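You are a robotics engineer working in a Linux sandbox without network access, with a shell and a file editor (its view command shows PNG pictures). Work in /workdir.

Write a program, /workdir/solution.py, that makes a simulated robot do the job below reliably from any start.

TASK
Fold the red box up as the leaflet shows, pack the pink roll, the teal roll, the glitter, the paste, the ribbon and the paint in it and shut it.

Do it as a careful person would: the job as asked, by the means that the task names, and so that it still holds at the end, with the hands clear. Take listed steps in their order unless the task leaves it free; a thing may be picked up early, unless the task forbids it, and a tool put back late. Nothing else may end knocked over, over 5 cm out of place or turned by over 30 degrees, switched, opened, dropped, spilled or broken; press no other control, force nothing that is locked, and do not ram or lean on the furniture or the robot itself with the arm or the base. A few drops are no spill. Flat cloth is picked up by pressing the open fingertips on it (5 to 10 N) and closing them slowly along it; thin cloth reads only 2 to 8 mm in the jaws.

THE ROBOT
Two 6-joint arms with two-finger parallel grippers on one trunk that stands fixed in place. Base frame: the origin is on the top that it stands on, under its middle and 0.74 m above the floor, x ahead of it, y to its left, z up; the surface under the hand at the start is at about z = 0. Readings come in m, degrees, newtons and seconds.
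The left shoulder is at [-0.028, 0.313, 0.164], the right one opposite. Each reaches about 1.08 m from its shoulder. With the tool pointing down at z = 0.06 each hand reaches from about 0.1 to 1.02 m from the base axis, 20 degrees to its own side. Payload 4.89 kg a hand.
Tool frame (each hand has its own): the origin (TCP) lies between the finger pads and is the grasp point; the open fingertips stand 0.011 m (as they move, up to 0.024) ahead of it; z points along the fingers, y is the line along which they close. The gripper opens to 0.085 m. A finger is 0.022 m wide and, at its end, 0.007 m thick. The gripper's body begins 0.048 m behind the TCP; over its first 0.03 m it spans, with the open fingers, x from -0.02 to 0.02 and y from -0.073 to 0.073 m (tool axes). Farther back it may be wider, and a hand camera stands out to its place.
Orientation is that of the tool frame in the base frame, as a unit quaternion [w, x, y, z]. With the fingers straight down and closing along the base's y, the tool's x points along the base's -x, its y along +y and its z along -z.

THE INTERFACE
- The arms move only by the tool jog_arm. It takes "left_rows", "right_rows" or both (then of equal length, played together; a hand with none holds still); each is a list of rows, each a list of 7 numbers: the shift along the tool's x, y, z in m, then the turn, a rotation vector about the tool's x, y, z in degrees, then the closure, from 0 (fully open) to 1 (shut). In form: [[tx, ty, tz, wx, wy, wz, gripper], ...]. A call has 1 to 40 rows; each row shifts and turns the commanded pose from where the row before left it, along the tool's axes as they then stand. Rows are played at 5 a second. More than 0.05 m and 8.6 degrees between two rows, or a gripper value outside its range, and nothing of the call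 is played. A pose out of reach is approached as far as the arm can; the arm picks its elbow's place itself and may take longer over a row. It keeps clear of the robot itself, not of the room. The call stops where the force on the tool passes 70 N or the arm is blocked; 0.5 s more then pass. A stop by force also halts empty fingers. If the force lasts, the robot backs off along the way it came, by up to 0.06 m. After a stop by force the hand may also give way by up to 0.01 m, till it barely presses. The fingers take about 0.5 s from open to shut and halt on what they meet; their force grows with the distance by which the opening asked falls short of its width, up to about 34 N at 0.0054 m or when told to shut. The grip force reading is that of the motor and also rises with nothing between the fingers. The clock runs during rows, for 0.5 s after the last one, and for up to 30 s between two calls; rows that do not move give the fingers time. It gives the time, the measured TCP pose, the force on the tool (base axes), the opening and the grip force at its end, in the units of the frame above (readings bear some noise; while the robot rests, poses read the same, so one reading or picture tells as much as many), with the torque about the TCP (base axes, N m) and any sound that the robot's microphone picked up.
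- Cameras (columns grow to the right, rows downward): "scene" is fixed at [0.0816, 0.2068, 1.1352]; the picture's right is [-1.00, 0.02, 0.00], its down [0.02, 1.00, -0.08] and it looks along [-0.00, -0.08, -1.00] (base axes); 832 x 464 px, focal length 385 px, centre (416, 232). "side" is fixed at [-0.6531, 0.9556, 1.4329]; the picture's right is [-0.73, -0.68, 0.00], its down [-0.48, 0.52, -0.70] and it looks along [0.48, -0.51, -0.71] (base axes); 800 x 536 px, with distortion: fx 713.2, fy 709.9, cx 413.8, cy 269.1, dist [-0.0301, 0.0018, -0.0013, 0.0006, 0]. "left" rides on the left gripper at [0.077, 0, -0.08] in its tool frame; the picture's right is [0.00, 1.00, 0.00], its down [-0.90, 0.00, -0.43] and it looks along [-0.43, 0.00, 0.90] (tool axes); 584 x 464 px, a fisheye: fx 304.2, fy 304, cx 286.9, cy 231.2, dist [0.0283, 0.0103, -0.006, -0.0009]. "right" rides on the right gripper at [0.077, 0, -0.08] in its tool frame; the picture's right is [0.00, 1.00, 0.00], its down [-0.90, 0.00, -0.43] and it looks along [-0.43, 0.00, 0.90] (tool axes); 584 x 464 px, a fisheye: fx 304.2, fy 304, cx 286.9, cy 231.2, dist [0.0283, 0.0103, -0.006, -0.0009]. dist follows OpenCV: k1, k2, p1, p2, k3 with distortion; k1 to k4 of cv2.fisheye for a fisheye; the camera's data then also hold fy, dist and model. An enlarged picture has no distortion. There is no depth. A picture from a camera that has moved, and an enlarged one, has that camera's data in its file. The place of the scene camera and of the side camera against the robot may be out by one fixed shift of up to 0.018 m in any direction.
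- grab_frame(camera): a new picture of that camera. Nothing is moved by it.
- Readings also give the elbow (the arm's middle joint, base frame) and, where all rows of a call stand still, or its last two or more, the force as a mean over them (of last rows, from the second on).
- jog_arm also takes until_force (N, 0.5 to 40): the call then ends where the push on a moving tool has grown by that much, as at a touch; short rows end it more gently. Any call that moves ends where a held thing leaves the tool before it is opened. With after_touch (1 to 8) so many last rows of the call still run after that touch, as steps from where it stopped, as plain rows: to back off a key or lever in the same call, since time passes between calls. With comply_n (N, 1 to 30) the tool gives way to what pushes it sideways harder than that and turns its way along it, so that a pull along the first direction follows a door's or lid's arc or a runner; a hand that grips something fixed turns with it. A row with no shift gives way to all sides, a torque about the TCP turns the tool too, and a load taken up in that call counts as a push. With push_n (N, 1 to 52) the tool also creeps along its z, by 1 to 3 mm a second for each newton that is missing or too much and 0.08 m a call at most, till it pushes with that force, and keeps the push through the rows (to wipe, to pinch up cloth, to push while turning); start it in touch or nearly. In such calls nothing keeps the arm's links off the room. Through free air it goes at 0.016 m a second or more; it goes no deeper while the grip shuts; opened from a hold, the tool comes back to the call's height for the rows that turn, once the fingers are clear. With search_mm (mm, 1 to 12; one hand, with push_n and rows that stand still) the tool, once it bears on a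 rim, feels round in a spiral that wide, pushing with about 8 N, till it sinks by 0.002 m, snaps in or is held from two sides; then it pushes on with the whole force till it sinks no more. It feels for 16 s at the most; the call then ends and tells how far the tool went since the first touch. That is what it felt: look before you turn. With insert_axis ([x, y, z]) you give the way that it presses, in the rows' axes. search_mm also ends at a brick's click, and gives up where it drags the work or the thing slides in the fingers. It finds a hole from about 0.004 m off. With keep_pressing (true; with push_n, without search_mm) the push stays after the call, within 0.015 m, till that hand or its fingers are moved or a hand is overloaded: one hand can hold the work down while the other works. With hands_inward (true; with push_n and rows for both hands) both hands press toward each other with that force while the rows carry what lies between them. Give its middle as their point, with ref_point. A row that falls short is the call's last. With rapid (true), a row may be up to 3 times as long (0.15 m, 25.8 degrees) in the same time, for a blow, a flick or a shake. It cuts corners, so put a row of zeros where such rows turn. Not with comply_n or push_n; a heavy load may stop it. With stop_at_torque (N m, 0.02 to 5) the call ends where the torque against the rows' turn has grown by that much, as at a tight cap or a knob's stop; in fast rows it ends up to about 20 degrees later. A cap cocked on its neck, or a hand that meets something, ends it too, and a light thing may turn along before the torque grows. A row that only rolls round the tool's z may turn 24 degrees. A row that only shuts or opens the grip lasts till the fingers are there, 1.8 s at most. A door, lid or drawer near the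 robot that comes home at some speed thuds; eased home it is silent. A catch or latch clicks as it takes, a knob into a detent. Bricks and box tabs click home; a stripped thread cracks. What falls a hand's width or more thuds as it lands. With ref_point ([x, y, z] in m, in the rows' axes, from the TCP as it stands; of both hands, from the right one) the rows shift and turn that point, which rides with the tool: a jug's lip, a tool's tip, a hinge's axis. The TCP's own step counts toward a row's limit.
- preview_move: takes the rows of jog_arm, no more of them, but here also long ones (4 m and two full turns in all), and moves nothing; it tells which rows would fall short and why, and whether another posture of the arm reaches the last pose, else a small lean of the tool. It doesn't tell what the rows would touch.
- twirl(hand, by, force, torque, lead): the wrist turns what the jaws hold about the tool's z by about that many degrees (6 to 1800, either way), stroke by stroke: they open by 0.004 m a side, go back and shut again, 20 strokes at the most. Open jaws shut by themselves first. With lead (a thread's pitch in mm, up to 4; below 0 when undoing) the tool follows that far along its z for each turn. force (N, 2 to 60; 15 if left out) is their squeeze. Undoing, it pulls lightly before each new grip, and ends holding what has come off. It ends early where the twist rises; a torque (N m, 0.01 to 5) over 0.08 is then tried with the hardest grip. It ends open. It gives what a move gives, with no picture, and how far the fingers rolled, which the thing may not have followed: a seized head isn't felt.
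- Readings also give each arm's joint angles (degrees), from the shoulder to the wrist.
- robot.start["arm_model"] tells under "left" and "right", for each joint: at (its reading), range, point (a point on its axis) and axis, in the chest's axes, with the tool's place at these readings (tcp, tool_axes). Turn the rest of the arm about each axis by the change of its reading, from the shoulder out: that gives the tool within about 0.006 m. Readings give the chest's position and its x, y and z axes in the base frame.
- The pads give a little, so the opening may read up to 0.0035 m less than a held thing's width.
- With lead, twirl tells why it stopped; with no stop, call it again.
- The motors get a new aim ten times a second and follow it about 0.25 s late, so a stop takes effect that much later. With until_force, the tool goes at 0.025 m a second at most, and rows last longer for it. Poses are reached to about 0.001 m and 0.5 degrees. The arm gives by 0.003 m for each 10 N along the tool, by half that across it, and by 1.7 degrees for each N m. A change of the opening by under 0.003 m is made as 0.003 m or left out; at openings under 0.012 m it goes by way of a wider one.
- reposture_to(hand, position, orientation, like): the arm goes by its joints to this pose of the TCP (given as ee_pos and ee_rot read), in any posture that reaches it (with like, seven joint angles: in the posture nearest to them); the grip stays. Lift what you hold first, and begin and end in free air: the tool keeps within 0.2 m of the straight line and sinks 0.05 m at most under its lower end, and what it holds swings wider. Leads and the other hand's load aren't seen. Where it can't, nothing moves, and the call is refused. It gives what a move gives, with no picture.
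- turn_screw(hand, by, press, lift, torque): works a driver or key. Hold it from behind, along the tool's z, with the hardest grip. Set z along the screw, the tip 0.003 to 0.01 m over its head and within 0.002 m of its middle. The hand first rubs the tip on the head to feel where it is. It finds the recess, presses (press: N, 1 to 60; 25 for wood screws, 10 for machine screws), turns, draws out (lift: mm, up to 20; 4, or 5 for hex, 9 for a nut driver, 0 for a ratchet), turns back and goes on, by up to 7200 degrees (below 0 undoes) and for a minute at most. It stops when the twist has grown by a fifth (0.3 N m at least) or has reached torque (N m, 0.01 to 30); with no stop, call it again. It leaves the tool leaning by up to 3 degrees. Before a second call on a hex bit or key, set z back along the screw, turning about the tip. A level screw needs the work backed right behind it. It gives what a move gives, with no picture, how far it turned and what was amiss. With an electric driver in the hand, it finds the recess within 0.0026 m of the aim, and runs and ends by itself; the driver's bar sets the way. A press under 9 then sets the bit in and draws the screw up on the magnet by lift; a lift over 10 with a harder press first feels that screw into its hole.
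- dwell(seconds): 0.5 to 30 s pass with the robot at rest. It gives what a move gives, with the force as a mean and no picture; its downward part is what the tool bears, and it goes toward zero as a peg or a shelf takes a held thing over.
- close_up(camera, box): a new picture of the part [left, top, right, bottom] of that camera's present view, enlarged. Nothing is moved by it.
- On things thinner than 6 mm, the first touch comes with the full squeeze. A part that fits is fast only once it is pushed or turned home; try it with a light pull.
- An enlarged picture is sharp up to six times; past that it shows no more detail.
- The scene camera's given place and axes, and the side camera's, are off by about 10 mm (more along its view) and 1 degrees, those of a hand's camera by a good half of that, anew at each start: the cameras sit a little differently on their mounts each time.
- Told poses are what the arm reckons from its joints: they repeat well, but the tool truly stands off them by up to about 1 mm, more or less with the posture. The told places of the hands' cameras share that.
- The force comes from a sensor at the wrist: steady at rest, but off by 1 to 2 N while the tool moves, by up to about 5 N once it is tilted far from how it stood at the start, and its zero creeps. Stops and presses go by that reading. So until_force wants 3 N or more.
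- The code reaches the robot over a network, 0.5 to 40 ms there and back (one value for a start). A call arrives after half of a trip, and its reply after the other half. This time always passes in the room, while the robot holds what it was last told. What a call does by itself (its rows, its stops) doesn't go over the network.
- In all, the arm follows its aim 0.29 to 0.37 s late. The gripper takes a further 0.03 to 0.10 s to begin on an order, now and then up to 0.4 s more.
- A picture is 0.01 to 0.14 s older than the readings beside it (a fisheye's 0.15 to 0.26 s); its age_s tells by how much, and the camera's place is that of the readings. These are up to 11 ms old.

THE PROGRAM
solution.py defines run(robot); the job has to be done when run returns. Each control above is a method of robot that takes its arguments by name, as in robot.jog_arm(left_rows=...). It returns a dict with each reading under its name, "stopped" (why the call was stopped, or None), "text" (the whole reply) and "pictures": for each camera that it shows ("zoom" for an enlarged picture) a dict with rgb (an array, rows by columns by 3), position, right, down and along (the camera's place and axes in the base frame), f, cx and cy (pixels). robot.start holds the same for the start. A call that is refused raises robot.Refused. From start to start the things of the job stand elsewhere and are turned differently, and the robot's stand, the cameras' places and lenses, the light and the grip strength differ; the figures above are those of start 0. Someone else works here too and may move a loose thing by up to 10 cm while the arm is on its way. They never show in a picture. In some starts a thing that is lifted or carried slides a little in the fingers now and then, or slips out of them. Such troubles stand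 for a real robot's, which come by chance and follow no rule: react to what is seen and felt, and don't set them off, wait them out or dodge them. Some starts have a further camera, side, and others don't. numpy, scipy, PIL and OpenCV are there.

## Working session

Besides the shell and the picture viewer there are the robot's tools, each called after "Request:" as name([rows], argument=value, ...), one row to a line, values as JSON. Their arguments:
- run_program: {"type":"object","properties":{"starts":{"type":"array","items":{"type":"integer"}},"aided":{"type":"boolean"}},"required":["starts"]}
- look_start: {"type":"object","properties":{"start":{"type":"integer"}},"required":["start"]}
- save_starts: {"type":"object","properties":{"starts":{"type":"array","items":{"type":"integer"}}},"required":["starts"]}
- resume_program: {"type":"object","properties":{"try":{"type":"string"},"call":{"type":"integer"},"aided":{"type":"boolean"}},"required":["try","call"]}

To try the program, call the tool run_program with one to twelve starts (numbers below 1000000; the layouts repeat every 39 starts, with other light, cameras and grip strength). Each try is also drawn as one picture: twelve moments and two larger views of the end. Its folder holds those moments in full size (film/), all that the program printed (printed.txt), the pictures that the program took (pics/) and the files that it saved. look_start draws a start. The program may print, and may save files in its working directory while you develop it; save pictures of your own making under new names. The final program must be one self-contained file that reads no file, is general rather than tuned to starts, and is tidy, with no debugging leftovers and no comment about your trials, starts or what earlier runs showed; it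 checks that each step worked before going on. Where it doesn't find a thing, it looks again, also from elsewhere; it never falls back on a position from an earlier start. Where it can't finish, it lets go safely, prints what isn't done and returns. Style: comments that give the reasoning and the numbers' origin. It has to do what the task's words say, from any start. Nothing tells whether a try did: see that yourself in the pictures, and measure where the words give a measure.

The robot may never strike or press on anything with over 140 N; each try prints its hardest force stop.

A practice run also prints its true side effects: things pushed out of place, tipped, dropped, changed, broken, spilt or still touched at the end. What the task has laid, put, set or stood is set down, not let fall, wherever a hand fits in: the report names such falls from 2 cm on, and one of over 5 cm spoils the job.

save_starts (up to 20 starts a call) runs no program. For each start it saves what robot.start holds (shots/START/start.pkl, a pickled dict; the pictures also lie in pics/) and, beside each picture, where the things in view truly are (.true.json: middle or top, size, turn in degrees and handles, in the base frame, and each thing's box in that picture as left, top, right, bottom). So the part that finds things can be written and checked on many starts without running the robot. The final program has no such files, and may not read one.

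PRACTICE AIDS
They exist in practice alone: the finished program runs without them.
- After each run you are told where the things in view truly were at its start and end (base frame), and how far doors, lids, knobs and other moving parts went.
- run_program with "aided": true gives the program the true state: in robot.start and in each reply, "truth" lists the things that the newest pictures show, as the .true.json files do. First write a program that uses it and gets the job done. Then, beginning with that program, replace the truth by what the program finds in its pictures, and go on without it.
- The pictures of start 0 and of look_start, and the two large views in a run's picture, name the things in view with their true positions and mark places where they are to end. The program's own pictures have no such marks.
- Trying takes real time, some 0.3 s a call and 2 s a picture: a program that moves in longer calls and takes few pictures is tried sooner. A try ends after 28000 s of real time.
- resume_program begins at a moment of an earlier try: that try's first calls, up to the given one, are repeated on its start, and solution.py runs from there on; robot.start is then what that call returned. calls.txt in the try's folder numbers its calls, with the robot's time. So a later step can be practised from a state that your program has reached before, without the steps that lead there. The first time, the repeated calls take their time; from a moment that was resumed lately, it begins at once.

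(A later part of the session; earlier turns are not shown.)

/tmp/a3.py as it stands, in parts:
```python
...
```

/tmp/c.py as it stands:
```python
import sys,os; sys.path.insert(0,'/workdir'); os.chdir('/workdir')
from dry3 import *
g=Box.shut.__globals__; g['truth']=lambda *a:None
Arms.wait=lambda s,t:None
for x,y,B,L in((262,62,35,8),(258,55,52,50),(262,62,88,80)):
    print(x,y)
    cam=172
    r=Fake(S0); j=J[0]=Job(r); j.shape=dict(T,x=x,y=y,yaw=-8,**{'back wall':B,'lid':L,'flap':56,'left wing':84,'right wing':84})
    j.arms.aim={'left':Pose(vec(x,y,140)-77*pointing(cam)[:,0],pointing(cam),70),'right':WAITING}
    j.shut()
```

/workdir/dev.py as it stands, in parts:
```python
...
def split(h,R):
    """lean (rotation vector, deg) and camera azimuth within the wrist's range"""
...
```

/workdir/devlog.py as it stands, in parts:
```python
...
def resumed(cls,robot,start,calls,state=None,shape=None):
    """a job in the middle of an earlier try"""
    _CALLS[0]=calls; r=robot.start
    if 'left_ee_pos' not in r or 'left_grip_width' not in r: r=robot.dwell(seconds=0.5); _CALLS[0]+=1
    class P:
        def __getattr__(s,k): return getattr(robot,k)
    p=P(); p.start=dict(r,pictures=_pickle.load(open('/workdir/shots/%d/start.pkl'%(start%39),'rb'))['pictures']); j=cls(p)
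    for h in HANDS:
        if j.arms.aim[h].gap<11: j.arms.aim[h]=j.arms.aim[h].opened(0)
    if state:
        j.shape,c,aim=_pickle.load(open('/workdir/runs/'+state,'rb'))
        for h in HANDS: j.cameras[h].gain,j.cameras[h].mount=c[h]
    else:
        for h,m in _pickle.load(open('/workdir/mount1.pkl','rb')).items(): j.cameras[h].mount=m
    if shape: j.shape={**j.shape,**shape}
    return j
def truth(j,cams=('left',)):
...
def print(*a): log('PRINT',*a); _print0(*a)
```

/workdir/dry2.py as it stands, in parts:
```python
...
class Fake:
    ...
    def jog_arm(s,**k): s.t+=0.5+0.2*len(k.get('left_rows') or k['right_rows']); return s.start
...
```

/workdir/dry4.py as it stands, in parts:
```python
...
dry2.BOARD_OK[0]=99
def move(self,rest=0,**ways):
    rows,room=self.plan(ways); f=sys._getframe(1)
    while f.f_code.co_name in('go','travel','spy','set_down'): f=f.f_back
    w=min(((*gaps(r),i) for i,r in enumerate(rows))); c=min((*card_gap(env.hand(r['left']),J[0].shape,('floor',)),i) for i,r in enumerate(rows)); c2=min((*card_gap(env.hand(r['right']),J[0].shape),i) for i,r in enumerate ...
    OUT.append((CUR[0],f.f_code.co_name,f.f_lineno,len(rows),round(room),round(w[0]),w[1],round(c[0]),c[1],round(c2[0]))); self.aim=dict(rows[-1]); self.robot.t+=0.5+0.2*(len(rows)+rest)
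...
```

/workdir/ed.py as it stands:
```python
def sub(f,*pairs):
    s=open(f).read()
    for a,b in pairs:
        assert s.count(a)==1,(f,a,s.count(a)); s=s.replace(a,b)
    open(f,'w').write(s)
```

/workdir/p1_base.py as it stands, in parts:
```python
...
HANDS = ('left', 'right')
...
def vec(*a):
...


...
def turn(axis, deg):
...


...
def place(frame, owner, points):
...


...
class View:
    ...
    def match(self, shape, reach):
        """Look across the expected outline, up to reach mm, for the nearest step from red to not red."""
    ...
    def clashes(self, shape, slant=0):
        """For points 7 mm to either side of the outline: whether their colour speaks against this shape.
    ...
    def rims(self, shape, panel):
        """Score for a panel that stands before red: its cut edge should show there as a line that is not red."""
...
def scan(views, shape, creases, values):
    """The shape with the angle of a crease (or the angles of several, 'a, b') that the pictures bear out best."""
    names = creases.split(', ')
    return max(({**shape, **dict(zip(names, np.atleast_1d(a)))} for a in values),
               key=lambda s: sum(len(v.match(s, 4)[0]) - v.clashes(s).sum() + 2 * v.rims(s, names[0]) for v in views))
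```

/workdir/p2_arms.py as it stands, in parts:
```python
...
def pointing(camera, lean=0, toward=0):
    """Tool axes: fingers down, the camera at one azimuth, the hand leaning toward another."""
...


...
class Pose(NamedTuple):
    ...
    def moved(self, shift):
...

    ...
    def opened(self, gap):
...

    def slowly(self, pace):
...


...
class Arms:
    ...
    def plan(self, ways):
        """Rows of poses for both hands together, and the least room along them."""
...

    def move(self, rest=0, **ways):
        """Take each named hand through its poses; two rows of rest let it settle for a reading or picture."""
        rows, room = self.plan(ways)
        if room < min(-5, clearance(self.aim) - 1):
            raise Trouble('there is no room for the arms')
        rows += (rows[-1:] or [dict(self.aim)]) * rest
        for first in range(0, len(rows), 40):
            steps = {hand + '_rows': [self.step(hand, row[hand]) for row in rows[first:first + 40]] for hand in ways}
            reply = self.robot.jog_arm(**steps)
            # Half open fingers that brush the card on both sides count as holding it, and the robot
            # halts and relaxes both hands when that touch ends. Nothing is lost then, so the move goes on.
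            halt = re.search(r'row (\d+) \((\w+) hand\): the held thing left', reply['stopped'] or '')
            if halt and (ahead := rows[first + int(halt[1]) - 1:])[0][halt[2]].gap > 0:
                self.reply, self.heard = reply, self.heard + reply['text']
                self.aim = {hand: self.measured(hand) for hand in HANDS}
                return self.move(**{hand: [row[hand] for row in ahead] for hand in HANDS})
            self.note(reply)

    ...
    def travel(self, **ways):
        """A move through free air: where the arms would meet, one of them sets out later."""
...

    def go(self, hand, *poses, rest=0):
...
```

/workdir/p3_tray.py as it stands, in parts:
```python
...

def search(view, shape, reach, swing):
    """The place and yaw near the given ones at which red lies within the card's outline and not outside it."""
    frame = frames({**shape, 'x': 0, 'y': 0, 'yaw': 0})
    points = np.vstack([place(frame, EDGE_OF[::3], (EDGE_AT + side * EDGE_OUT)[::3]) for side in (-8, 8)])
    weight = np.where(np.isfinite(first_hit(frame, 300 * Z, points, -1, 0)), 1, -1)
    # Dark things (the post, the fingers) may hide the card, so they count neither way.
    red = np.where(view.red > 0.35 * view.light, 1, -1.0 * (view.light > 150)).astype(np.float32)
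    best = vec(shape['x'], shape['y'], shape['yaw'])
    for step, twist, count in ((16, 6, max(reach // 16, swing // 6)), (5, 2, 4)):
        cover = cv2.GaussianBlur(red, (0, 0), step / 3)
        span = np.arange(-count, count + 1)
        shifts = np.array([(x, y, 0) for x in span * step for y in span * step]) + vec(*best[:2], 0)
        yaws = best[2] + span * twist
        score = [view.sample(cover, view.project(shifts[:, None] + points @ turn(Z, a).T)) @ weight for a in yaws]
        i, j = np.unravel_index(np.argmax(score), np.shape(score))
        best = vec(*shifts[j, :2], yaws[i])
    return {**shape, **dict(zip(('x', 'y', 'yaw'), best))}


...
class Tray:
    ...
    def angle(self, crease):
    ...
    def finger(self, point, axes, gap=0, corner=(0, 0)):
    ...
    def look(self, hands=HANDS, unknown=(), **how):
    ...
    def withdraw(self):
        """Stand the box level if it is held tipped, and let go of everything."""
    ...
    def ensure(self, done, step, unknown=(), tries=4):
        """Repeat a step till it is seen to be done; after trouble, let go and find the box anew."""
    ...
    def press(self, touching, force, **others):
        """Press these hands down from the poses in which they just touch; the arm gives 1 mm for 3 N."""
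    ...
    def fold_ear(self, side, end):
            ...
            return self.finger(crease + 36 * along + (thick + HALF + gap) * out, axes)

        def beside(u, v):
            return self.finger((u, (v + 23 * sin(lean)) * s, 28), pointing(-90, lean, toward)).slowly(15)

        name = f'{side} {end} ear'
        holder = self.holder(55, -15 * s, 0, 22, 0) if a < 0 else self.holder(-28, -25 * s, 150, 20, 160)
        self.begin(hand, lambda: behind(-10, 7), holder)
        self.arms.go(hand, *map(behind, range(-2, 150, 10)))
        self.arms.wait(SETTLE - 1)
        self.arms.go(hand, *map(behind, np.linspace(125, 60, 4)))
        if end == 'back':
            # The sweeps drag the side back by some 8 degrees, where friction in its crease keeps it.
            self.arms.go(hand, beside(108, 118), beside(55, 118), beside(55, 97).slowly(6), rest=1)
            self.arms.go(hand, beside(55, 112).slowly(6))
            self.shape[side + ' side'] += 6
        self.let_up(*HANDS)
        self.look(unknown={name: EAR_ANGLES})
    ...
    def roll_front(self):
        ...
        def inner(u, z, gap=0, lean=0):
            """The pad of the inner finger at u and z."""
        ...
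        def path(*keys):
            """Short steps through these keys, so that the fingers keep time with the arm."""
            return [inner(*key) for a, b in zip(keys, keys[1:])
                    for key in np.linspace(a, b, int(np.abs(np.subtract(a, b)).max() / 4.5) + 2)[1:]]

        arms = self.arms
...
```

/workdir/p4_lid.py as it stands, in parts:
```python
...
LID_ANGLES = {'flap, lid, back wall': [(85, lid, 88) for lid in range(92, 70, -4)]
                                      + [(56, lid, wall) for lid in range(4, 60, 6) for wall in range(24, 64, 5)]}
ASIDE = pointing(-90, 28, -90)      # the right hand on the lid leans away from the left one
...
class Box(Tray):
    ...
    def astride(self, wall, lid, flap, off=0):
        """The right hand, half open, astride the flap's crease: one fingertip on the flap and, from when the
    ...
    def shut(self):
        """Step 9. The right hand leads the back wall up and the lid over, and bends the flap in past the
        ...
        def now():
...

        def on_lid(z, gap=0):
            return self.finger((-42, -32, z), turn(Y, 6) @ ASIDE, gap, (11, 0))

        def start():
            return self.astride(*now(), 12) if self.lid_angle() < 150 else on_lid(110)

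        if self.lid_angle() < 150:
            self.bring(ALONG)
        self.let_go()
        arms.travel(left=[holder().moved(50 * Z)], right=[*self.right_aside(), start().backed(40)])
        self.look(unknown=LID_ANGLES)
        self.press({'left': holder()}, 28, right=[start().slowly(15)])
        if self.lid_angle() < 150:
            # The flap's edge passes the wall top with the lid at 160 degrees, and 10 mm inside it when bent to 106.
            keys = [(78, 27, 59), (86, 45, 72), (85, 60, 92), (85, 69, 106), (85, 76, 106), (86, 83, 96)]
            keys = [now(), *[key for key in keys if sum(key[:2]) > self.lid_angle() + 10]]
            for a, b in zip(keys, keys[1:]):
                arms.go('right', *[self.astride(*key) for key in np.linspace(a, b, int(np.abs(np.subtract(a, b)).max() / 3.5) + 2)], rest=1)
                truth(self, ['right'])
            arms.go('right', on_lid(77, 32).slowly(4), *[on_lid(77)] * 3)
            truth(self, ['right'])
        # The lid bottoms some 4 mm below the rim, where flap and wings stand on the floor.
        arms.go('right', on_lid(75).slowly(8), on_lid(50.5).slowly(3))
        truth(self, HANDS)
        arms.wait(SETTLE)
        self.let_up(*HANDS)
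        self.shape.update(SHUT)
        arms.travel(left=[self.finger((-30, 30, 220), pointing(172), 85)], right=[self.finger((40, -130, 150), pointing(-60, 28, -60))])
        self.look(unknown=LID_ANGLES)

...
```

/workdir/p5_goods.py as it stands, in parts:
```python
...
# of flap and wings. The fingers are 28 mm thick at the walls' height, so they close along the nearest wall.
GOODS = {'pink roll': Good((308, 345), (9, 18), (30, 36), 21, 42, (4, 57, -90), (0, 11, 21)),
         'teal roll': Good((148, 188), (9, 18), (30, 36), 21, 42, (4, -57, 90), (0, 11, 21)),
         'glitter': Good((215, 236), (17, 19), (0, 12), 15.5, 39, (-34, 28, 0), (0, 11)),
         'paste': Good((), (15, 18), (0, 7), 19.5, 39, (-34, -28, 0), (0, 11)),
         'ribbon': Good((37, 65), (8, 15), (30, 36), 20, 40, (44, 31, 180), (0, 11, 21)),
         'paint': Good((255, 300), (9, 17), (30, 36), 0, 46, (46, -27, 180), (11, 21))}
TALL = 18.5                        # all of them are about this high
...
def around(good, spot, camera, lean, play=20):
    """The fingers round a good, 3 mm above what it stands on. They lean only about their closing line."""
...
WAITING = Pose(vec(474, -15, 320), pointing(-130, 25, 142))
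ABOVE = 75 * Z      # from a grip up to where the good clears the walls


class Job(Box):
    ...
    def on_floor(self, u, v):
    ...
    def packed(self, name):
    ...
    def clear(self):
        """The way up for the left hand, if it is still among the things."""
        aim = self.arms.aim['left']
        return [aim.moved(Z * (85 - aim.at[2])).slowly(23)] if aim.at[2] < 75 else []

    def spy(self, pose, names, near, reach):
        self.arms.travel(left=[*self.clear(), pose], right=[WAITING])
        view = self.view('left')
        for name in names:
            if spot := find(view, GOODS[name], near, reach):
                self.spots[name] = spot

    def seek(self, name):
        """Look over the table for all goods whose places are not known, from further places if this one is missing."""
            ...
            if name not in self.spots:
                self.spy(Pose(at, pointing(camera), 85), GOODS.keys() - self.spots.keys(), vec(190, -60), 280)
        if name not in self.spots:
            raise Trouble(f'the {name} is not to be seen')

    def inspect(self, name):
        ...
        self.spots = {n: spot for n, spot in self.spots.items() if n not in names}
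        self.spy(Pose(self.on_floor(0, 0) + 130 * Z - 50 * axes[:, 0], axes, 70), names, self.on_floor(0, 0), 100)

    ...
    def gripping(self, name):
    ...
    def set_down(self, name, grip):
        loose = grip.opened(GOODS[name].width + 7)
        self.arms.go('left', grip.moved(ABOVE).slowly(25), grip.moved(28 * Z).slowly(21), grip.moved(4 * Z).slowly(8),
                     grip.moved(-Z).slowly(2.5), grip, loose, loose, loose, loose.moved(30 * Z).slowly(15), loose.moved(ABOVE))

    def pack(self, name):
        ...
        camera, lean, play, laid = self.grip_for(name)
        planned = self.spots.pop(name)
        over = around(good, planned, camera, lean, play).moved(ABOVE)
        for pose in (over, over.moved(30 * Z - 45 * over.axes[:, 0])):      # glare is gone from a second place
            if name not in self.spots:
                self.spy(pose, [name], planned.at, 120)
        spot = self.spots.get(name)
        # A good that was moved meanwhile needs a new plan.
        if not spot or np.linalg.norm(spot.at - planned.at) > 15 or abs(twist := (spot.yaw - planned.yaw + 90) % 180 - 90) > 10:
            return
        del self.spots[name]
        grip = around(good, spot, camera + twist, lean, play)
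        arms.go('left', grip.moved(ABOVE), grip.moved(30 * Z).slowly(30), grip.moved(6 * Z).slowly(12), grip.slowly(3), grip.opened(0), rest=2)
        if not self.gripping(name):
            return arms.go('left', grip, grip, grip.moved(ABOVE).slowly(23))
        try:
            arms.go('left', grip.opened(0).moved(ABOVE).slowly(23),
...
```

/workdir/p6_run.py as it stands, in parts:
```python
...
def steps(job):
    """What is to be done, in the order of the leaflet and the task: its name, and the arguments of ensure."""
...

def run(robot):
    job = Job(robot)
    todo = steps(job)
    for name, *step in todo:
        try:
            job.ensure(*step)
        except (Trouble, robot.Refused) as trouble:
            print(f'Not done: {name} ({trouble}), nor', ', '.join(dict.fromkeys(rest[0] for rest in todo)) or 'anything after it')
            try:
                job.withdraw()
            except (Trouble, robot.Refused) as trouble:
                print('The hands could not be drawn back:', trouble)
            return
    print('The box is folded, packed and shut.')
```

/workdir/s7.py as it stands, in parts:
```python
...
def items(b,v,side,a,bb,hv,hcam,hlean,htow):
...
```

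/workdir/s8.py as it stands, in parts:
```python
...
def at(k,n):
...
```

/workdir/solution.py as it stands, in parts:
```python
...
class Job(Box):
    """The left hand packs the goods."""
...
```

View /tmp/o.png

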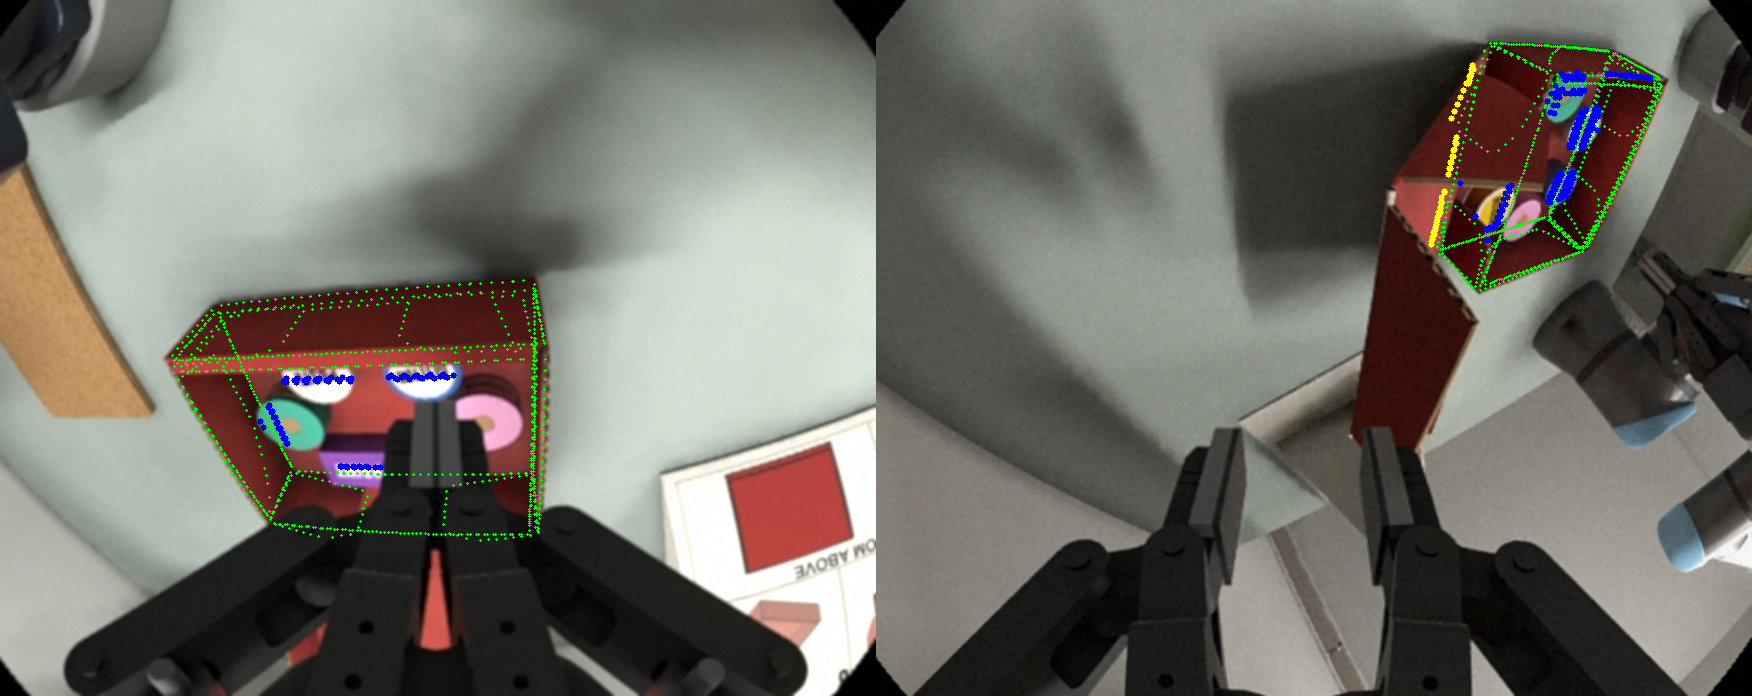

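```bash
cd /workdir; cp -r p[1-6]_*.py /tmp/ 2>/dev/null; mkdir -p bak51 && cp p[1-6]_*.py bak51/; cat > /tmp/e1.py <<'E'
import sys; sys.path.insert(0,'/workdir')
from ed import sub
sub('/workdir/p1_base.py',
("""    names = creases.split(', ')
    return max(({**shape, **dict(zip(names, np.atleast_1d(a)))} for a in values),
               key=lambda s: sum(len(v.match(s, 4)[0]) - v.clashes(s).sum() + 2 * v.rims(s, names[0]) for v in views))""",
"""    names = creases.split(', ')
    weight = 3 if 'lid' in names else 1      # a shut lid's edge lies on the tray's rim and would be matched twice
    return max(({**shape, **dict(zip(names, np.atleast_1d(a)))} for a in values),
               key=lambda s: sum(len(v.match(s, 4)[0]) - weight * v.clashes(s).sum() + 2 * v.rims(s, names[0]) for v in views))"""))
sub('/workdir/p2_arms.py',
("""    def move(self, rest=0, **ways):
        \"\"\"Take each named hand through its poses; two rows of rest let it settle for a reading or picture.\"\"\"""",
"""    def move(self, rest=0, gentle=False, **ways):
        \"\"\"Take each named hand through its poses; two rows of rest let it settle for a reading or picture.

        A gentle move ends at a touch of 5 N, which is just above the force sensor's error.\"\"\""""),
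("reply = self.robot.jog_arm(**steps)","reply = self.robot.jog_arm(**steps, **({'until_force': 5} if gentle else {}))"))
sub('/workdir/p3_tray.py',
("""        self.arms.go(hand, *map(behind, range(-2, 150, 10)))
""","""        # A back ear that stands less than square would wedge the back wall, so it is swept farther.
        self.arms.go(hand, *map(behind, range(-2, 150 if end == 'front' else 160, 10)))
"""))
sub('/workdir/p4_lid.py',
("for lid in range(4, 60, 6) for wall in range(24, 64, 5)]","for lid in range(0, 60, 6) for wall in range(24, 64, 4)]"),
("""        def on_lid(z, gap=0):
            return self.finger((-42, -32, z), turn(Y, 6) @ ASIDE, gap, (11, 0))""",
"""        def on_lid(z, lean=6, gap=0):
            return self.finger((-42, -32, z), turn(Y, lean) @ ASIDE, gap, (11, 0))"""),
("""        self.look(unknown=LID_ANGLES)
        self.press(""","""        self.look(unknown={'back wall': self.angle('back wall') + np.arange(-9, 10, 3)})
        self.press("""),
("""            arms.go('right', on_lid(77, 32).slowly(4), *[on_lid(77)] * 3)
""","""            # One fingertip stays on the lid while the other swings up over its edge; then they can shut.
            arms.go('right', on_lid(80, 22, 32).slowly(4), *[on_lid(80, 22)] * 3)
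"""))
sub('/workdir/p5_goods.py',
("(4, 57, -90)","(2, 57, -90)"),("(4, -57, 90)","(2, -57, 90)"),("(-34, 28, 0)","(-36, 28, 0)"),("(-34, -28, 0)","(-36, -28, 0)"),
("(44, 31, 180)","(42, 31, 180)"),("(46, -27, 180)","(44, -27, 180)"),
("""    def spy(self, pose, names, near, reach):
        self.arms.travel(left=[*self.clear(), pose], right=[WAITING])
        view""","""    def spy(self, names, near, reach, *way):
        self.arms.travel(left=[*self.clear(), *way], right=[WAITING])
        view"""),
("self.spy(Pose(at, pointing(camera), 85), GOODS.keys() - self.spots.keys(), vec(190, -60), 280)",
 "self.spy(GOODS.keys() - self.spots.keys(), vec(190, -60), 280, Pose(at, pointing(camera), 85))"),
("self.spy(Pose(self.on_floor(0, 0) + 130 * Z - 50 * axes[:, 0], axes, 70), names, self.on_floor(0, 0), 100)",
 "self.spy(names, self.on_floor(0, 0), 100, Pose(self.on_floor(0, 0) + 130 * Z - 50 * axes[:, 0], axes, 70))"),
)
E
python3 /tmp/e1.py; grep -n "def roundabout" -A12 p2_arms.py | head -5
```

```text
163:    def roundabout(self, hand, way):
164-        """The way itself if the arm has room along its last leg, else the roomiest of some detours."""
165-        start, end = [self.aim[hand], *way][-2:]
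166-        line = stride(hand, start, end)
167-        if min(clearance({hand: pose}) for pose in line[::2]) > min(0, clearance({hand: start}) - 1):
```

```bash
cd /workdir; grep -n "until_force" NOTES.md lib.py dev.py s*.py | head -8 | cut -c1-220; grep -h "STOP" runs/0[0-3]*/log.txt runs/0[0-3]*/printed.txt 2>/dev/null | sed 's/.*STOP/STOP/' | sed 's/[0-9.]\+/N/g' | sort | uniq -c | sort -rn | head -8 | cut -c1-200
```

```text
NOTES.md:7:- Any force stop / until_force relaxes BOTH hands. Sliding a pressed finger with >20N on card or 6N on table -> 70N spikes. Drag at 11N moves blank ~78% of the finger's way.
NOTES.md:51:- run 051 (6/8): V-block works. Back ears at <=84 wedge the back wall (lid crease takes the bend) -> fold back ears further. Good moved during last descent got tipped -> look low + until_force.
     18 STOP stopped in row N (left hand): the force on the tool passed its limit at N N (the readings are from 
      4 STOP stopped in row N (left hand): the force on the tool passed its limit at N N (the readings
      1 STOP stopped in row N (right hand): the force on the tool changed by as much as was asked; the 
      1 STOP stopped in row N (right hand): the arm was blocked; the commanded pose is now the measured one
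      1 STOP stopped in row N (right hand): the arm was blocked (forearm on something outside); the commanded pose is now the measured one
      1 STOP stopped in row N (left hand): the force on the tool changed by as much as was asked; the commanded pose now lies on the row's line, as far along as th
      1 STOP stopped in row N (left hand): the force on the tool changed by as much as was asked; the 
```

```bash
cd /workdir; cat > /tmp/e2.py <<'E'
import sys; sys.path.insert(0,'/workdir')
from ed import sub
sub('/workdir/p5_goods.py',
("""    def spy(self, names, near, reach, *way):
        self.arms.travel(left=[*self.clear(), *way], right=[WAITING])
        view""","""    def spy(self, pose, names, near, reach):
        self.arms.travel(left=[*self.clear(), pose], right=[WAITING])
        view"""),
("self.spy(GOODS.keys() - self.spots.keys(), vec(190, -60), 280, Pose(at, pointing(camera), 85))",
"self.spy(Pose(at, pointing(camera), 85), GOODS.keys() - self.spots.keys(), vec(190, -60), 280)"),
("self.spy(names, self.on_floor(0, 0), 100, Pose(self.on_floor(0, 0) + 130 * Z - 50 * axes[:, 0], axes, 70))",
"self.spy(Pose(self.on_floor(0, 0) + 130 * Z - 50 * axes[:, 0], axes, 70), names, self.on_floor(0, 0), 100)"),
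("""ABOVE = 75 * Z      # from a grip up to where the good clears the walls
""","""ABOVE = 75 * Z      # from a grip up to where the good clears the walls
NEAR = 28 * Z       # and to where the fingertips just clear the other goods
"""),
("grip.moved(28 * Z).slowly(21)","grip.moved(NEAR).slowly(21)"),
("""        return [aim.moved(Z * (85 - aim.at[2])).slowly(23)] if aim.at[2] < 75 else []""",
"""        return [aim.moved(Z * (95 - aim.at[2])).slowly(23)] if aim.at[2] < 75 else []"""),
("""        planned = self.spots.pop(name)
        over = around(good, planned, camera, lean, play).moved(ABOVE)
        for pose in (over, over.moved(30 * Z - 45 * over.axes[:, 0])):      # glare is gone from a second place
            if name not in self.spots:
                self.spy(pose, [name], planned.at, 120)
        spot = self.spots.get(name)
        # A good that was moved meanwhile needs a new plan.
        if not spot or np.linalg.norm(spot.at - planned.at) > 15 or abs(twist := (spot.yaw - planned.yaw + 90) % 180 - 90) > 10:
            return
        del self.spots[name]
        grip = around(good, spot, camera + twist, lean, play)
        arms.go('left', grip.moved(ABOVE), grip.moved(30 * Z).slowly(30), grip.moved(6 * Z).slowly(12), grip.slowly(3), grip.opened(0), rest=2)
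        if not self.gripping(name):
            return arms.go('left', grip, grip, grip.moved(ABOVE).slowly(23))
""","""        planned = {n: spot for n, spot in self.spots.items() if not self.packed(n)}
        grip = around(good, self.spots.pop(name), camera, lean, play)
        arms.travel(left=[*self.clear(), grip.moved(ABOVE)], right=[WAITING])
        # The last look is from close by; glare and the hand's shadow are gone from a second place.
        for pose in (grip.moved(NEAR).slowly(20), grip.moved(ABOVE + 30 * Z - 45 * grip.axes[:, 0])):
            if name not in self.spots:
                self.spy(pose, planned, planned[name].at, 120)
        if name not in self.spots:
            return
        twist = (self.spots[name].yaw - planned[name].yaw + 90) % 180 - 90
        if abs(twist) > 10 or any(np.linalg.norm(self.spots[n].at - planned[n].at) > 15 for n in planned):
            return      # something was moved meanwhile, so the grip needs a new plan
        grip = around(good, self.spots.pop(name), camera + twist, lean, play)
        arms.move(gentle=True, left=[grip.moved(NEAR), grip.slowly(2.5)])
        arms.go('left', grip.opened(0), rest=2)
        if not self.gripping(name):
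            return arms.go('left', grip, grip, grip.moved(ABOVE).slowly(23))
"""))
E
python3 /tmp/e2.py; python3 /tmp/c.py 2>&1 | cut -c1-150 | head -50; sed -i 's/def move(self,rest=0,\*\*ways)/def move(self,rest=0,gentle=False,**ways)/' dry4.py; python3 dry4.py 0 5 27 35 2>&1 | cut -c1-250
```

```text
262 62
shut                   1024 rows 28 guard  13 |  13 r shelf  @20 | l 48/wall top@3 r 29/flap@25
shut                   1026 rows  6 guard  31 |  22 r shelf  @0 | r 12/flap@2 l 0/inner wall@5
shut                   1032 rows 12 guard  25 |  24 r shelf  @4 | r -1/flap@3
shut                   1032 rows  7 guard  33 |  33 l joint  @0 | r 61/right wing@0
shut                   1032 rows  7 guard  33 |  30 arms     @6 | r 62/inner wall@6
shut                   1032 rows  6 guard  33 |  28 arms     @2 | r 39/inner wall@5
shut                   1032 rows  4 guard  33 |  31 arms     @0 | r 22/inner wall@3
shut                   1032 rows  4 guard  33 |  33 l joint  @0 | r 7/inner wall@3
shut                   1035 rows  9 guard  33 |  33 l joint  @0 | r 11/inner wall@0
shut                   1038 rows 12 guard  33 |  33 l joint  @0 | r 14/wall top@11
shut                   1041 rows  3 guard  36 |  36 l joint  @0 | l 5/inner wall@0 r 15/wall top@0
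shut                   1043 rows  5 guard  23 |  23 r wallR  @2 | l 93/inner wall@0 r 57/lid@0
258 55
shut                   1024 rows 28 guard  39 |  39 r shelf  @20 | l 1/flap@0 r 26/right wing@25
shut                   1026 rows  6 guard  37 |  37 l joint  @5 | r 11/flap@3 l 0/inner wall@5
shut                   1032 rows 12 guard  37 |  37 l joint  @0 | r -1/flap@8
shut                   1032 rows  7 guard  37 |  37 l joint  @0 | r 0/flap@1
shut                   1032 rows  7 guard  37 |  30 arms     @6 | r 14/flap@0
shut                   1032 rows  6 guard  37 |  28 arms     @2 | r 34/flap@0
shut                   1032 rows  4 guard  37 |  31 arms     @0 | r 22/inner wall@3
shut                   1032 rows  4 guard  35 |  35 r post   @3 | r 7/inner wall@3
shut                   1035 rows  9 guard  37 |  35 arms     @4 | r 11/inner wall@0
shut                   1038 rows 12 guard  37 |  36 arms     @4 | r 14/wall top@11
shut                   1041 rows  3 guard  39 |  39 l joint  @0 | l 5/inner wall@0 r 15/wall top@0
shut                   1043 rows  5 guard  20 |  20 r wallR  @2 | l 93/inner wall@0 r 57/lid@0
262 62
shut                   1024 rows 26 guard  12 |  11 r wallR  @24 | l 24/lid@2 r 65/flap@25
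shut                   1026 rows  7 guard  22 |  22 r wallR  @0 | r -1/flap@2 l 0/inner wall@5
shut                   1032 rows 15 guard  33 |  33 l joint  @0 | r -1/flap@12
shut                   1032 rows  7 guard  33 |  30 arms     @6 | r -1/flap@1
shut                   1032 rows  6 guard  33 |  28 arms     @2 | r -1/flap@2
shut                   1032 rows  4 guard  33 |  31 arms     @0 | r 0/flap@1
shut                   1032 rows  4 guard  33 |  33 l joint  @0 | r 4/flap@0
shut                   1035 rows  9 guard  33 |  33 l joint  @0 | r 0/lid@6
shut                   1038 rows 12 guard  33 |  33 l joint  @0 | r -1/flap@2
shut                   1041 rows  3 guard  36 |  36 l joint  @0 | l 5/inner wall@0 r 1/flap@1
shut                   1043 rows  5 guard  23 |  23 r wallR  @2 | l 93/inner wall@0 r 57/lid@0
0 108s (135, -21, 20, 82) (30, 11, 20, 82) (165, 0, 20, 172) (165, 0, 20, 172) (165, 0, 20, 172) (180, 11, 20, 172) ('glitter', 'pack', 1249, 13, 32) (29, 'l table') (4, '/left side')
5 108s (135, -21, 20, 82) (30, 11, 20, 82) (165, 0, 20, 172) (165, 0, 20, 172) (165, 0, 20, 172) (180, 11, 20, 172) ('glitter', 'pack', 1249, 13, 32) (29, 'l table') (4, '/left side')
27 108s (120, -11, 20, 82) (45, 11, 20, 82) (165, 0, 20, 172) (165, 0, 20, 172) (165, 0, 20, 172) (181, 11, 20, 172) ('pink roll', 'pack', 1249, 13, 34) (29, 'l table') (4, '/left side')
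35 108s (120, -11, 20, 82) (45, 11, 20, 82) (165, 0, 20, 172) (165, 0, 20, 172) (165, 0, 20, 172) (182, 11, 20, 172) ('pink roll', 'pack', 1238, 9, 29) (24, 'l leaf') (4, '/left side')
```

```bash
cd /workdir; cat > /tmp/e3.py <<'E'
import sys; sys.path.insert(0,'/workdir')
from ed import sub
sub('/workdir/p4_lid.py',
("""            for a, b in zip(keys, keys[1:]):
                arms.go('right', *[self.astride(*key) for key in np.linspace(a, b, int(np.abs(np.subtract(a, b)).max() / 3.5) + 2)], rest=1)
                truth(self, ['right'])
""","""            arms.go('right', *[self.astride(*key) for key in through(keys, 3.5)], rest=1)
"""),
("""*[on_lid(80, 22)] * 3)
            truth(self, ['right'])
""","""*[on_lid(80, 22)] * 3)
"""),
("""        truth(self, HANDS)
""",""))
sub('/workdir/p3_tray.py',
("""            return [inner(*key) for a, b in zip(keys, keys[1:])
                    for key in np.linspace(a, b, int(np.abs(np.subtract(a, b)).max() / 4.5) + 2)[1:]]
""","""            return [inner(*key) for key in through(keys, 4.5)]
"""),
("""def search(view""","""def through(keys, step):
    \"\"\"Straight lines from key to key, on which no entry changes by more than this step at a time.\"\"\"
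    return [key for a, b in zip(keys, keys[1:])
            for key in np.linspace(a, b, int(np.abs(np.subtract(a, b)).max() / step) + 2)[1:]]


def search(view"""))
sub('/workdir/p4_lid.py',("keys = [now(), *[key","keys = [now(), now(), *[key"))
s=open('/workdir/p6_run.py').read()
a=s.index('def run(robot)')
s=s[:a]+'''def run(robot):
    job, done = Job(robot), set()
    todo = steps(job)
    for name, *step in todo:
        try:
            job.ensure(*step)
            done.add(name)
        except (Trouble, robot.Refused) as trouble:
            print(f'Not done: {name} ({trouble})', *dict.fromkeys(rest[0] for rest in todo if rest[0] not in {name, *done}), sep=', ')
            try:
                job.withdraw()
            except (Trouble, robot.Refused) as trouble:
                print('The hands could not be drawn back:', trouble)
            return
    print('The box is folded, packed and shut.')
'''
open('/workdir/p6_run.py','w').write(s)
E
python3 /tmp/e3.py; python3 /tmp/c.py 2>&1 | cut -c1-150 | head -12; python3 /tmp/a3.py; python3 build.py t0.py; cat t0.py
```

```text
262 62
shut                   1029 rows 28 guard  13 |  13 r shelf  @20 | l 48/wall top@3 r 29/flap@25
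shut                   1031 rows  6 guard  31 |  22 r shelf  @0 | r 12/flap@2 l 0/inner wall@5
shut                   1036 rows 35 guard  24 |  24 r shelf  @4 | r -1/flap@3
shut                   1038 rows  9 guard  33 |  33 l joint  @0 | r 11/inner wall@0
shut                   1040 rows 12 guard  33 |  33 l joint  @0 | r 14/wall top@11
shut                   1042 rows  3 guard  36 |  36 l joint  @0 | l 5/inner wall@0 r 15/wall top@0
shut                   1044 rows  5 guard  23 |  23 r wallR  @2 | l 93/inner wall@0 r 57/lid@0
258 55
shut                   1029 rows 28 guard  39 |  39 r shelf  @20 | l 1/flap@0 r 26/right wing@25
shut                   1031 rows  6 guard  37 |  37 l joint  @5 | r 11/flap@3 l 0/inner wall@5
shut                   1036 rows 35 guard  35 |  28 arms     @25 | r -1/flap@8
050_start14 269l270r True {'x': 262, 'y': 63, 'yaw': -8, 'back wall': 37, 'lid': 6, 'flap': 56} 0.032 3.8
050_start14 290l True {'x': 263, 'y': 61, 'yaw': -8, 'back wall': 95, 'lid': 86, 'flap': 85} 0.004 3.1
050_start14 292l True {'x': 262, 'y': 61, 'yaw': -8, 'back wall': 97, 'lid': 85, 'flap': 85} 0.007 3.2
050_start14 295l296r True {'x': 262, 'y': 59, 'yaw': -8, 'back wall': 100, 'lid': 81, 'flap': 84} 0.008 4.7
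050_start19 266l267r True {'x': 264, 'y': 60, 'yaw': -8, 'back wall': 35, 'lid': 10, 'flap': 53} 0.028 4.6
050_start19 288l True {'x': 264, 'y': 61, 'yaw': -9, 'back wall': 34, 'lid': 26, 'flap': 52} 0.0 2.6
050_start19 290l True {'x': 263, 'y': 61, 'yaw': -9, 'back wall': 33, 'lid': 26, 'flap': 53} 0.0 2.5
050_start19 292l True {'x': 263, 'y': 59, 'yaw': -8, 'back wall': 32, 'lid': 27, 'flap': 52} 0.0 2.3
050_start19 281l282r True {'x': 264, 'y': 61, 'yaw': -9, 'back wall': 36, 'lid': 26, 'flap': 56} 0.008 3.9
```

Request:
run_program(starts=[28,29,30,31,32,33,34,36,37,38,44,45], aided=true)

```text
start 28: the program ran to its end; ended at 527 s after 243 calls; force stops 0; side effects: none; picture: runs/052_start28/film.png
truly, at the start (base frame, m): red box middle [0.17, 0.057, 0.002], turned -91.0 degrees; roll middle [0.052, -0.135, 0.017], turned -91.0 degrees; red box inside top [0.171, 0.057, 0.003], turned -91.0 degrees; roll middle [0.05, -0.211, 0.017], turned -91.0 degrees; glitter middle [0.124, -0.137, 0.018], turned -91.0 degrees; paste middle [0.122, -0.213, 0.018], turned -91.0 degrees; ribbon middle [0.196, -0.139, 0.017], turned -91.0 degrees; paint middle [0.194, -0.215, 0.017], turned -91.0 degrees; red box right lid wing middle [0.36, -0.049, 0.002], turned to 0.0 degrees (shut 90.0, open 0.0); red box lid middle [0.359, 0.053, 0.002], turned to 0.0 degrees (shut 90.0, open 0.0); red box lid flap middle [0.446, 0.051, 0.002], turned to 0.0 degrees (shut 90.0, open 0.0); red box right back ear middle [0.264, -0.057, 0.002], turned to 0.0 degrees (shut 90.0, open 0.0); red box back wall middle [0.267, 0.055, 0.002], turned to -0.0 degrees (shut 90.0, open 0.0); red box left lid wing middle [0.364, 0.154, 0.002], turned to 0.0 degrees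 (shut 90.0, open 0.0); red box right side middle [0.167, -0.055, 0.002], turned to -0.0 degrees (shut 90.0, open 0.0); red box left back ear middle [0.269, 0.167, 0.002], turned to 0.0 degrees (shut 90.0, open 0.0)
truly, at the end (base frame, m): red box middle [0.263, 0.062, 0.002], turned -98.0 degrees; roll middle [0.273, 0.12, 0.012], turned -129.0 degrees; red box inside top [0.265, 0.062, 0.003], turned -98.0 degrees; roll middle [0.256, 0.006, 0.012], turned -39.0 degrees; glitter middle [0.231, 0.097, 0.013], turned -84.0 degrees; paste middle [0.225, 0.04, 0.013], turned -85.0 degrees; ribbon middle [0.31, 0.091, 0.012], turned -86.0 degrees; paint middle [0.304, 0.03, 0.012], turned -98.0 degrees; red box right lid wing middle [0.256, -0.021, 0.031], turned to 88.0 degrees (shut 90.0, open 0.0); red box right side middle [0.251, -0.024, 0.027], turned to 89.7 degrees (shut 90.0, open 0.0); red box right back ear middle [0.322, -0.005, 0.027], turned to 89.7 degrees (shut 90.0, open 0.0); red box wall top middle [0.195, 0.071, 0.053], turned to 82.5 degrees (shut 90.0, open 0.0); red box lid middle [0.27, 0.061, 0.05], turned to 94.6 degrees (shut 90.0, open 0.0); red box right front ear middle [0.187, 0.014, 0.027], turned to 89.6 degrees (shut 90.0, open 0.0); red box back wall middle [0.335, 0.052, 0.027], turned to 87.7 degrees (shut 90.0, open 0.0); red box inner wall middle [0.198, 0.071, 0.028], turned to 97.9 degrees (shut 90.0, open 0.0)
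truly, parts that move: red box right lid wing turns from 90 (shut) to 0 (open) degrees: 0 at the start, 0 to 148.4 on the way, 88 at the end; red box lid turns from 90 (shut) to 0 (open) degrees: 0 at the start, -0.3 to 94.6 on the way, 94.6 at the end; red box lid flap turns from 90 (shut) to 0 (open) degrees: 0 at the start, -22.2 to 99.2 on the way, 83.7 at the end; red box right back ear turns from 90 (shut) to 0 (open) degrees: 0 at the start, -13.9 to 155.5 on the way, 89.7 at the end; red box back wall turns from 90 (shut) to 0 (open) degrees: -0 at the start, -0 to 87.7 on the way, 87.7 at the end; red box left lid wing turns from 90 (shut) to 0 (open) degrees: 0 at the start, 0 to 149.9 on the way, 86.5 at the end; red box right side turns from 90 (shut) to 0 (open) degrees: -0 at the start, -0 to 141.3 on the way, 89.7 at the end; red box left back ear turns from 90 (shut) to 0 (open) degrees: 0 at the start, -3.8 to 155.6 on the way, 88.2 at the end
The box is folded, packed and shut.

start 29: the program ran to its end; ended at 565 s after 261 calls; force stops 0; side effects: none; picture: runs/052_start29/film.png
truly, at the start (base frame, m): red box middle [0.159, 0.064, 0.002], turned -81.0 degrees; roll middle [0.048, -0.142, 0.017], turned -90.0 degrees; red box inside top [0.161, 0.064, 0.003], turned -81.0 degrees; roll middle [0.048, -0.218, 0.017], turned -90.0 degrees; glitter middle [0.12, -0.142, 0.018], turned -90.0 degrees; paste middle [0.12, -0.218, 0.018], turned -90.0 degrees; ribbon middle [0.192, -0.142, 0.017], turned -90.0 degrees; paint middle [0.192, -0.218, 0.017], turned -90.0 degrees; red box right lid wing middle [0.365, -0.006, 0.002], turned to 0.0 degrees (shut 90.0, open 0.0); crimper leaflet middle [0.634, -0.15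, 0.633], turned -90.0 degrees; red box right back ear middle [0.273, -0.031, 0.002], turned to 0.0 degrees (shut 90.0, open 0.0); red box lid middle [0.346, 0.094, 0.002], turned to 0.0 degrees (shut 90.0, open 0.0); red box lid flap middle [0.433, 0.108, 0.002], turned to 0.0 degrees (shut 90.0, open 0.0); red box back wall middle [0.255, 0.079, 0.002], turned to -0.0 degrees (shut 90.0, open 0.0); red box right side middle [0.177, -0.047, 0.002], turned to -0.0 degrees (shut 90.0, open 0.0); red box left lid wing middle [0.333, 0.194, 0.002], turned to 0.0 degrees (shut 90.0, open 0.0)
truly, at the end (base frame, m): red box middle [0.263, 0.065, 0.002], turned -98.0 degrees; roll middle [0.273, 0.12, 0.012], turned -128.0 degrees; red box inside top [0.264, 0.065, 0.003], turned -98.0 degrees; roll middle [0.255, 0.009, 0.012], turned -38.0 degrees; glitter middle [0.231, 0.1, 0.013], turned -84.0 degrees; paste middle [0.221, 0.043, 0.013], turned -86.0 degrees; ribbon middle [0.31, 0.093, 0.012], turned -85.0 degrees; paint middle [0.301, 0.033, 0.012], turned -98.0 degrees; red box right lid wing middle [0.255, -0.017, 0.031], turned to 87.9 degrees (shut 90.0, open 0.0); red box right side middle [0.25, -0.021, 0.027], turned to 89.6 degrees (shut 90.0, open 0.0); red box right back ear middle [0.322, -0.002, 0.027], turned to 89.6 degrees (shut 90.0, open 0.0); red box wall top middle [0.195, 0.075, 0.053], turned to 83.1 degrees (shut 90.0, open 0.0); red box lid middle [0.27, 0.064, 0.05], turned to 94.2 degrees (shut 90.0, open 0.0); red box right front ear middle [0.187, 0.018, 0.027], turned to 89.6 degrees (shut 90.0, open 0.0); red box back wall middle [0.334, 0.055, 0.027], turned to 87.6 degrees (shut 90.0, open 0.0); red box inner wall middle [0.198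, 0.075, 0.028], turned to 96.6 degrees (shut 90.0, open 0.0)
truly, parts that move: red box right lid wing turns from 90 (shut) to 0 (open) degrees: 0 at the start, 0 to 147.9 on the way, 87.9 at the end; red box right back ear turns from 90 (shut) to 0 (open) degrees: 0 at the start, -12.5 to 155.7 on the way, 89.6 at the end; red box lid turns from 90 (shut) to 0 (open) degrees: 0 at the start, -0.1 to 94.2 on the way, 94.2 at the end; red box lid flap turns from 90 (shut) to 0 (open) degrees: 0 at the start, -20.8 to 107.4 on the way, 85 at the end; red box back wall turns from 90 (shut) to 0 (open) degrees: -0 at the start, -0 to 87.6 on the way, 87.6 at the end; red box right side turns from 90 (shut) to 0 (open) degrees: -0 at the start, -0 to 140.6 on the way, 89.6 at the end; red box left lid wing turns from 90 (shut) to 0 (open) degrees: 0 at the start, -0.1 to 149.5 on the way, 86.2 at the end; red box left back ear turns from 90 (shut) to 0 (open) degrees: 0 at the start, -0.6 to 151.6 on the way, 86.1 at the end
The box is folded, packed and shut.

start 30: the program ran to its end; ended at 515 s after 243 calls; force stops 0; side effects: none; picture: runs/052_start30/film.png
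truly, at the start (base frame, m): red box middle [0.185, 0.059, 0.002], turned -90.0 degrees; roll middle [0.069, -0.141, 0.017], turned -90.0 degrees; red box inside top [0.186, 0.059, 0.003], turned -90.0 degrees; roll middle [0.069, -0.217, 0.017], turned -90.0 degrees; glitter middle [0.141, -0.14, 0.018], turned -90.0 degrees; paste middle [0.141, -0.216, 0.018], turned -90.0 degrees; ribbon middle [0.213, -0.14, 0.017], turned -90.0 degrees; paint middle [0.213, -0.216, 0.017], turned -90.0 degrees; crimper leaflet middle [0.634, -0.15, 0.633], turned -90.0 degrees; red box right lid wing middle [0.377, -0.042, 0.002], turned to 0.0 degrees (shut 90.0, open 0.0); red box lid middle [0.374, 0.059, 0.002], turned to 0.0 degrees (shut 90.0, open 0.0); red box right back ear middle [0.282, -0.053, 0.002], turned to 0.0 degrees (shut 90.0, open 0.0); red box lid flap middle [0.461, 0.059, 0.002], turned to 0.0 degrees (shut 90.0, open 0.0); red box back wall middle [0.282, 0.059, 0.002], turned to -0.0 degrees (shut 90.0, open 0.0); red box right side middle [0.185, -0.053, 0.002], turned to -0.0 degrees (shut 90.0, open 0.0); red box left lid wing middle [0.377, 0.161, 0.002], turned to 0.0 degrees (shut 90.0, open 0.0)
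truly, at the end (base frame, m): red box middle [0.262, 0.059, 0.002], turned -98.0 degrees; roll middle [0.274, 0.115, 0.012], turned -126.0 degrees; roll middle [0.257, 0.002, 0.012], turned -53.0 degrees; glitter middle [0.231, 0.093, 0.013], turned -83.0 degrees; paste middle [0.225, 0.036, 0.013], turned -83.0 degrees; ribbon middle [0.31, 0.086, 0.012], turned -83.0 degrees; paint middle [0.303, 0.026, 0.012], turned -99.0 degrees; red box right lid wing middle [0.255, -0.023, 0.032], turned to 87.9 degrees (shut 90.0, open 0.0); red box right side middle [0.25, -0.027, 0.027], turned to 89.5 degrees (shut 90.0, open 0.0); red box right back ear middle [0.322, -0.008, 0.027], turned to 89.6 degrees (shut 90.0, open 0.0); red box wall top middle [0.195, 0.069, 0.053], turned to 82.6 degrees (shut 90.0, open 0.0); red box lid middle [0.269, 0.058, 0.051], turned to 93.8 degrees (shut 90.0, open 0.0); red box right front ear middle [0.187, 0.012, 0.027], turned to 89.6 degrees (shut 90.0, open 0.0); red box back wall middle [0.334, 0.049, 0.027], turned to 87.6 degrees (shut 90.0, open 0.0); red box lid flap middle [0.203, 0.068, 0.028], turned to 85.8 degrees (shut 90.0, open 0.0); red box inner wall middle [0.198, 0.068, 0.028], turned to 96.7 degrees (shut 90.0, open 0.0)
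truly, parts that move: red box right lid wing turns from 90 (shut) to 0 (open) degrees: 0 at the start, -0.4 to 148.6 on the way, 87.9 at the end; red box lid turns from 90 (shut) to 0 (open) degrees: 0 at the start, -0.1 to 93.8 on the way, 93.8 at the end; red box right back ear turns from 90 (shut) to 0 (open) degrees: 0 at the start, -15.8 to 151.4 on the way, 89.6 at the end; red box lid flap turns from 90 (shut) to 0 (open) degrees: 0 at the start, -20.1 to 99.2 on the way, 85.8 at the end; red box back wall turns from 90 (shut) to 0 (open) degrees: -0 at the start, -0 to 87.6 on the way, 87.6 at the end; red box right side turns from 90 (shut) to 0 (open) degrees: -0 at the start, -0 to 141.9 on the way, 89.5 at the end; red box left lid wing turns from 90 (shut) to 0 (open) degrees: 0 at the start, 0 to 148.2 on the way, 85.4 at the end; red box left back ear turns from 90 (shut) to 0 (open) degrees: 0 at the start, -0.4 to 155.7 on the way, 88.3 at the end
The box is folded, packed and shut.

start 31: the program ran to its end; ended at 541 s after 252 calls; force stops 0; side effects: none; picture: runs/052_start31/film.png
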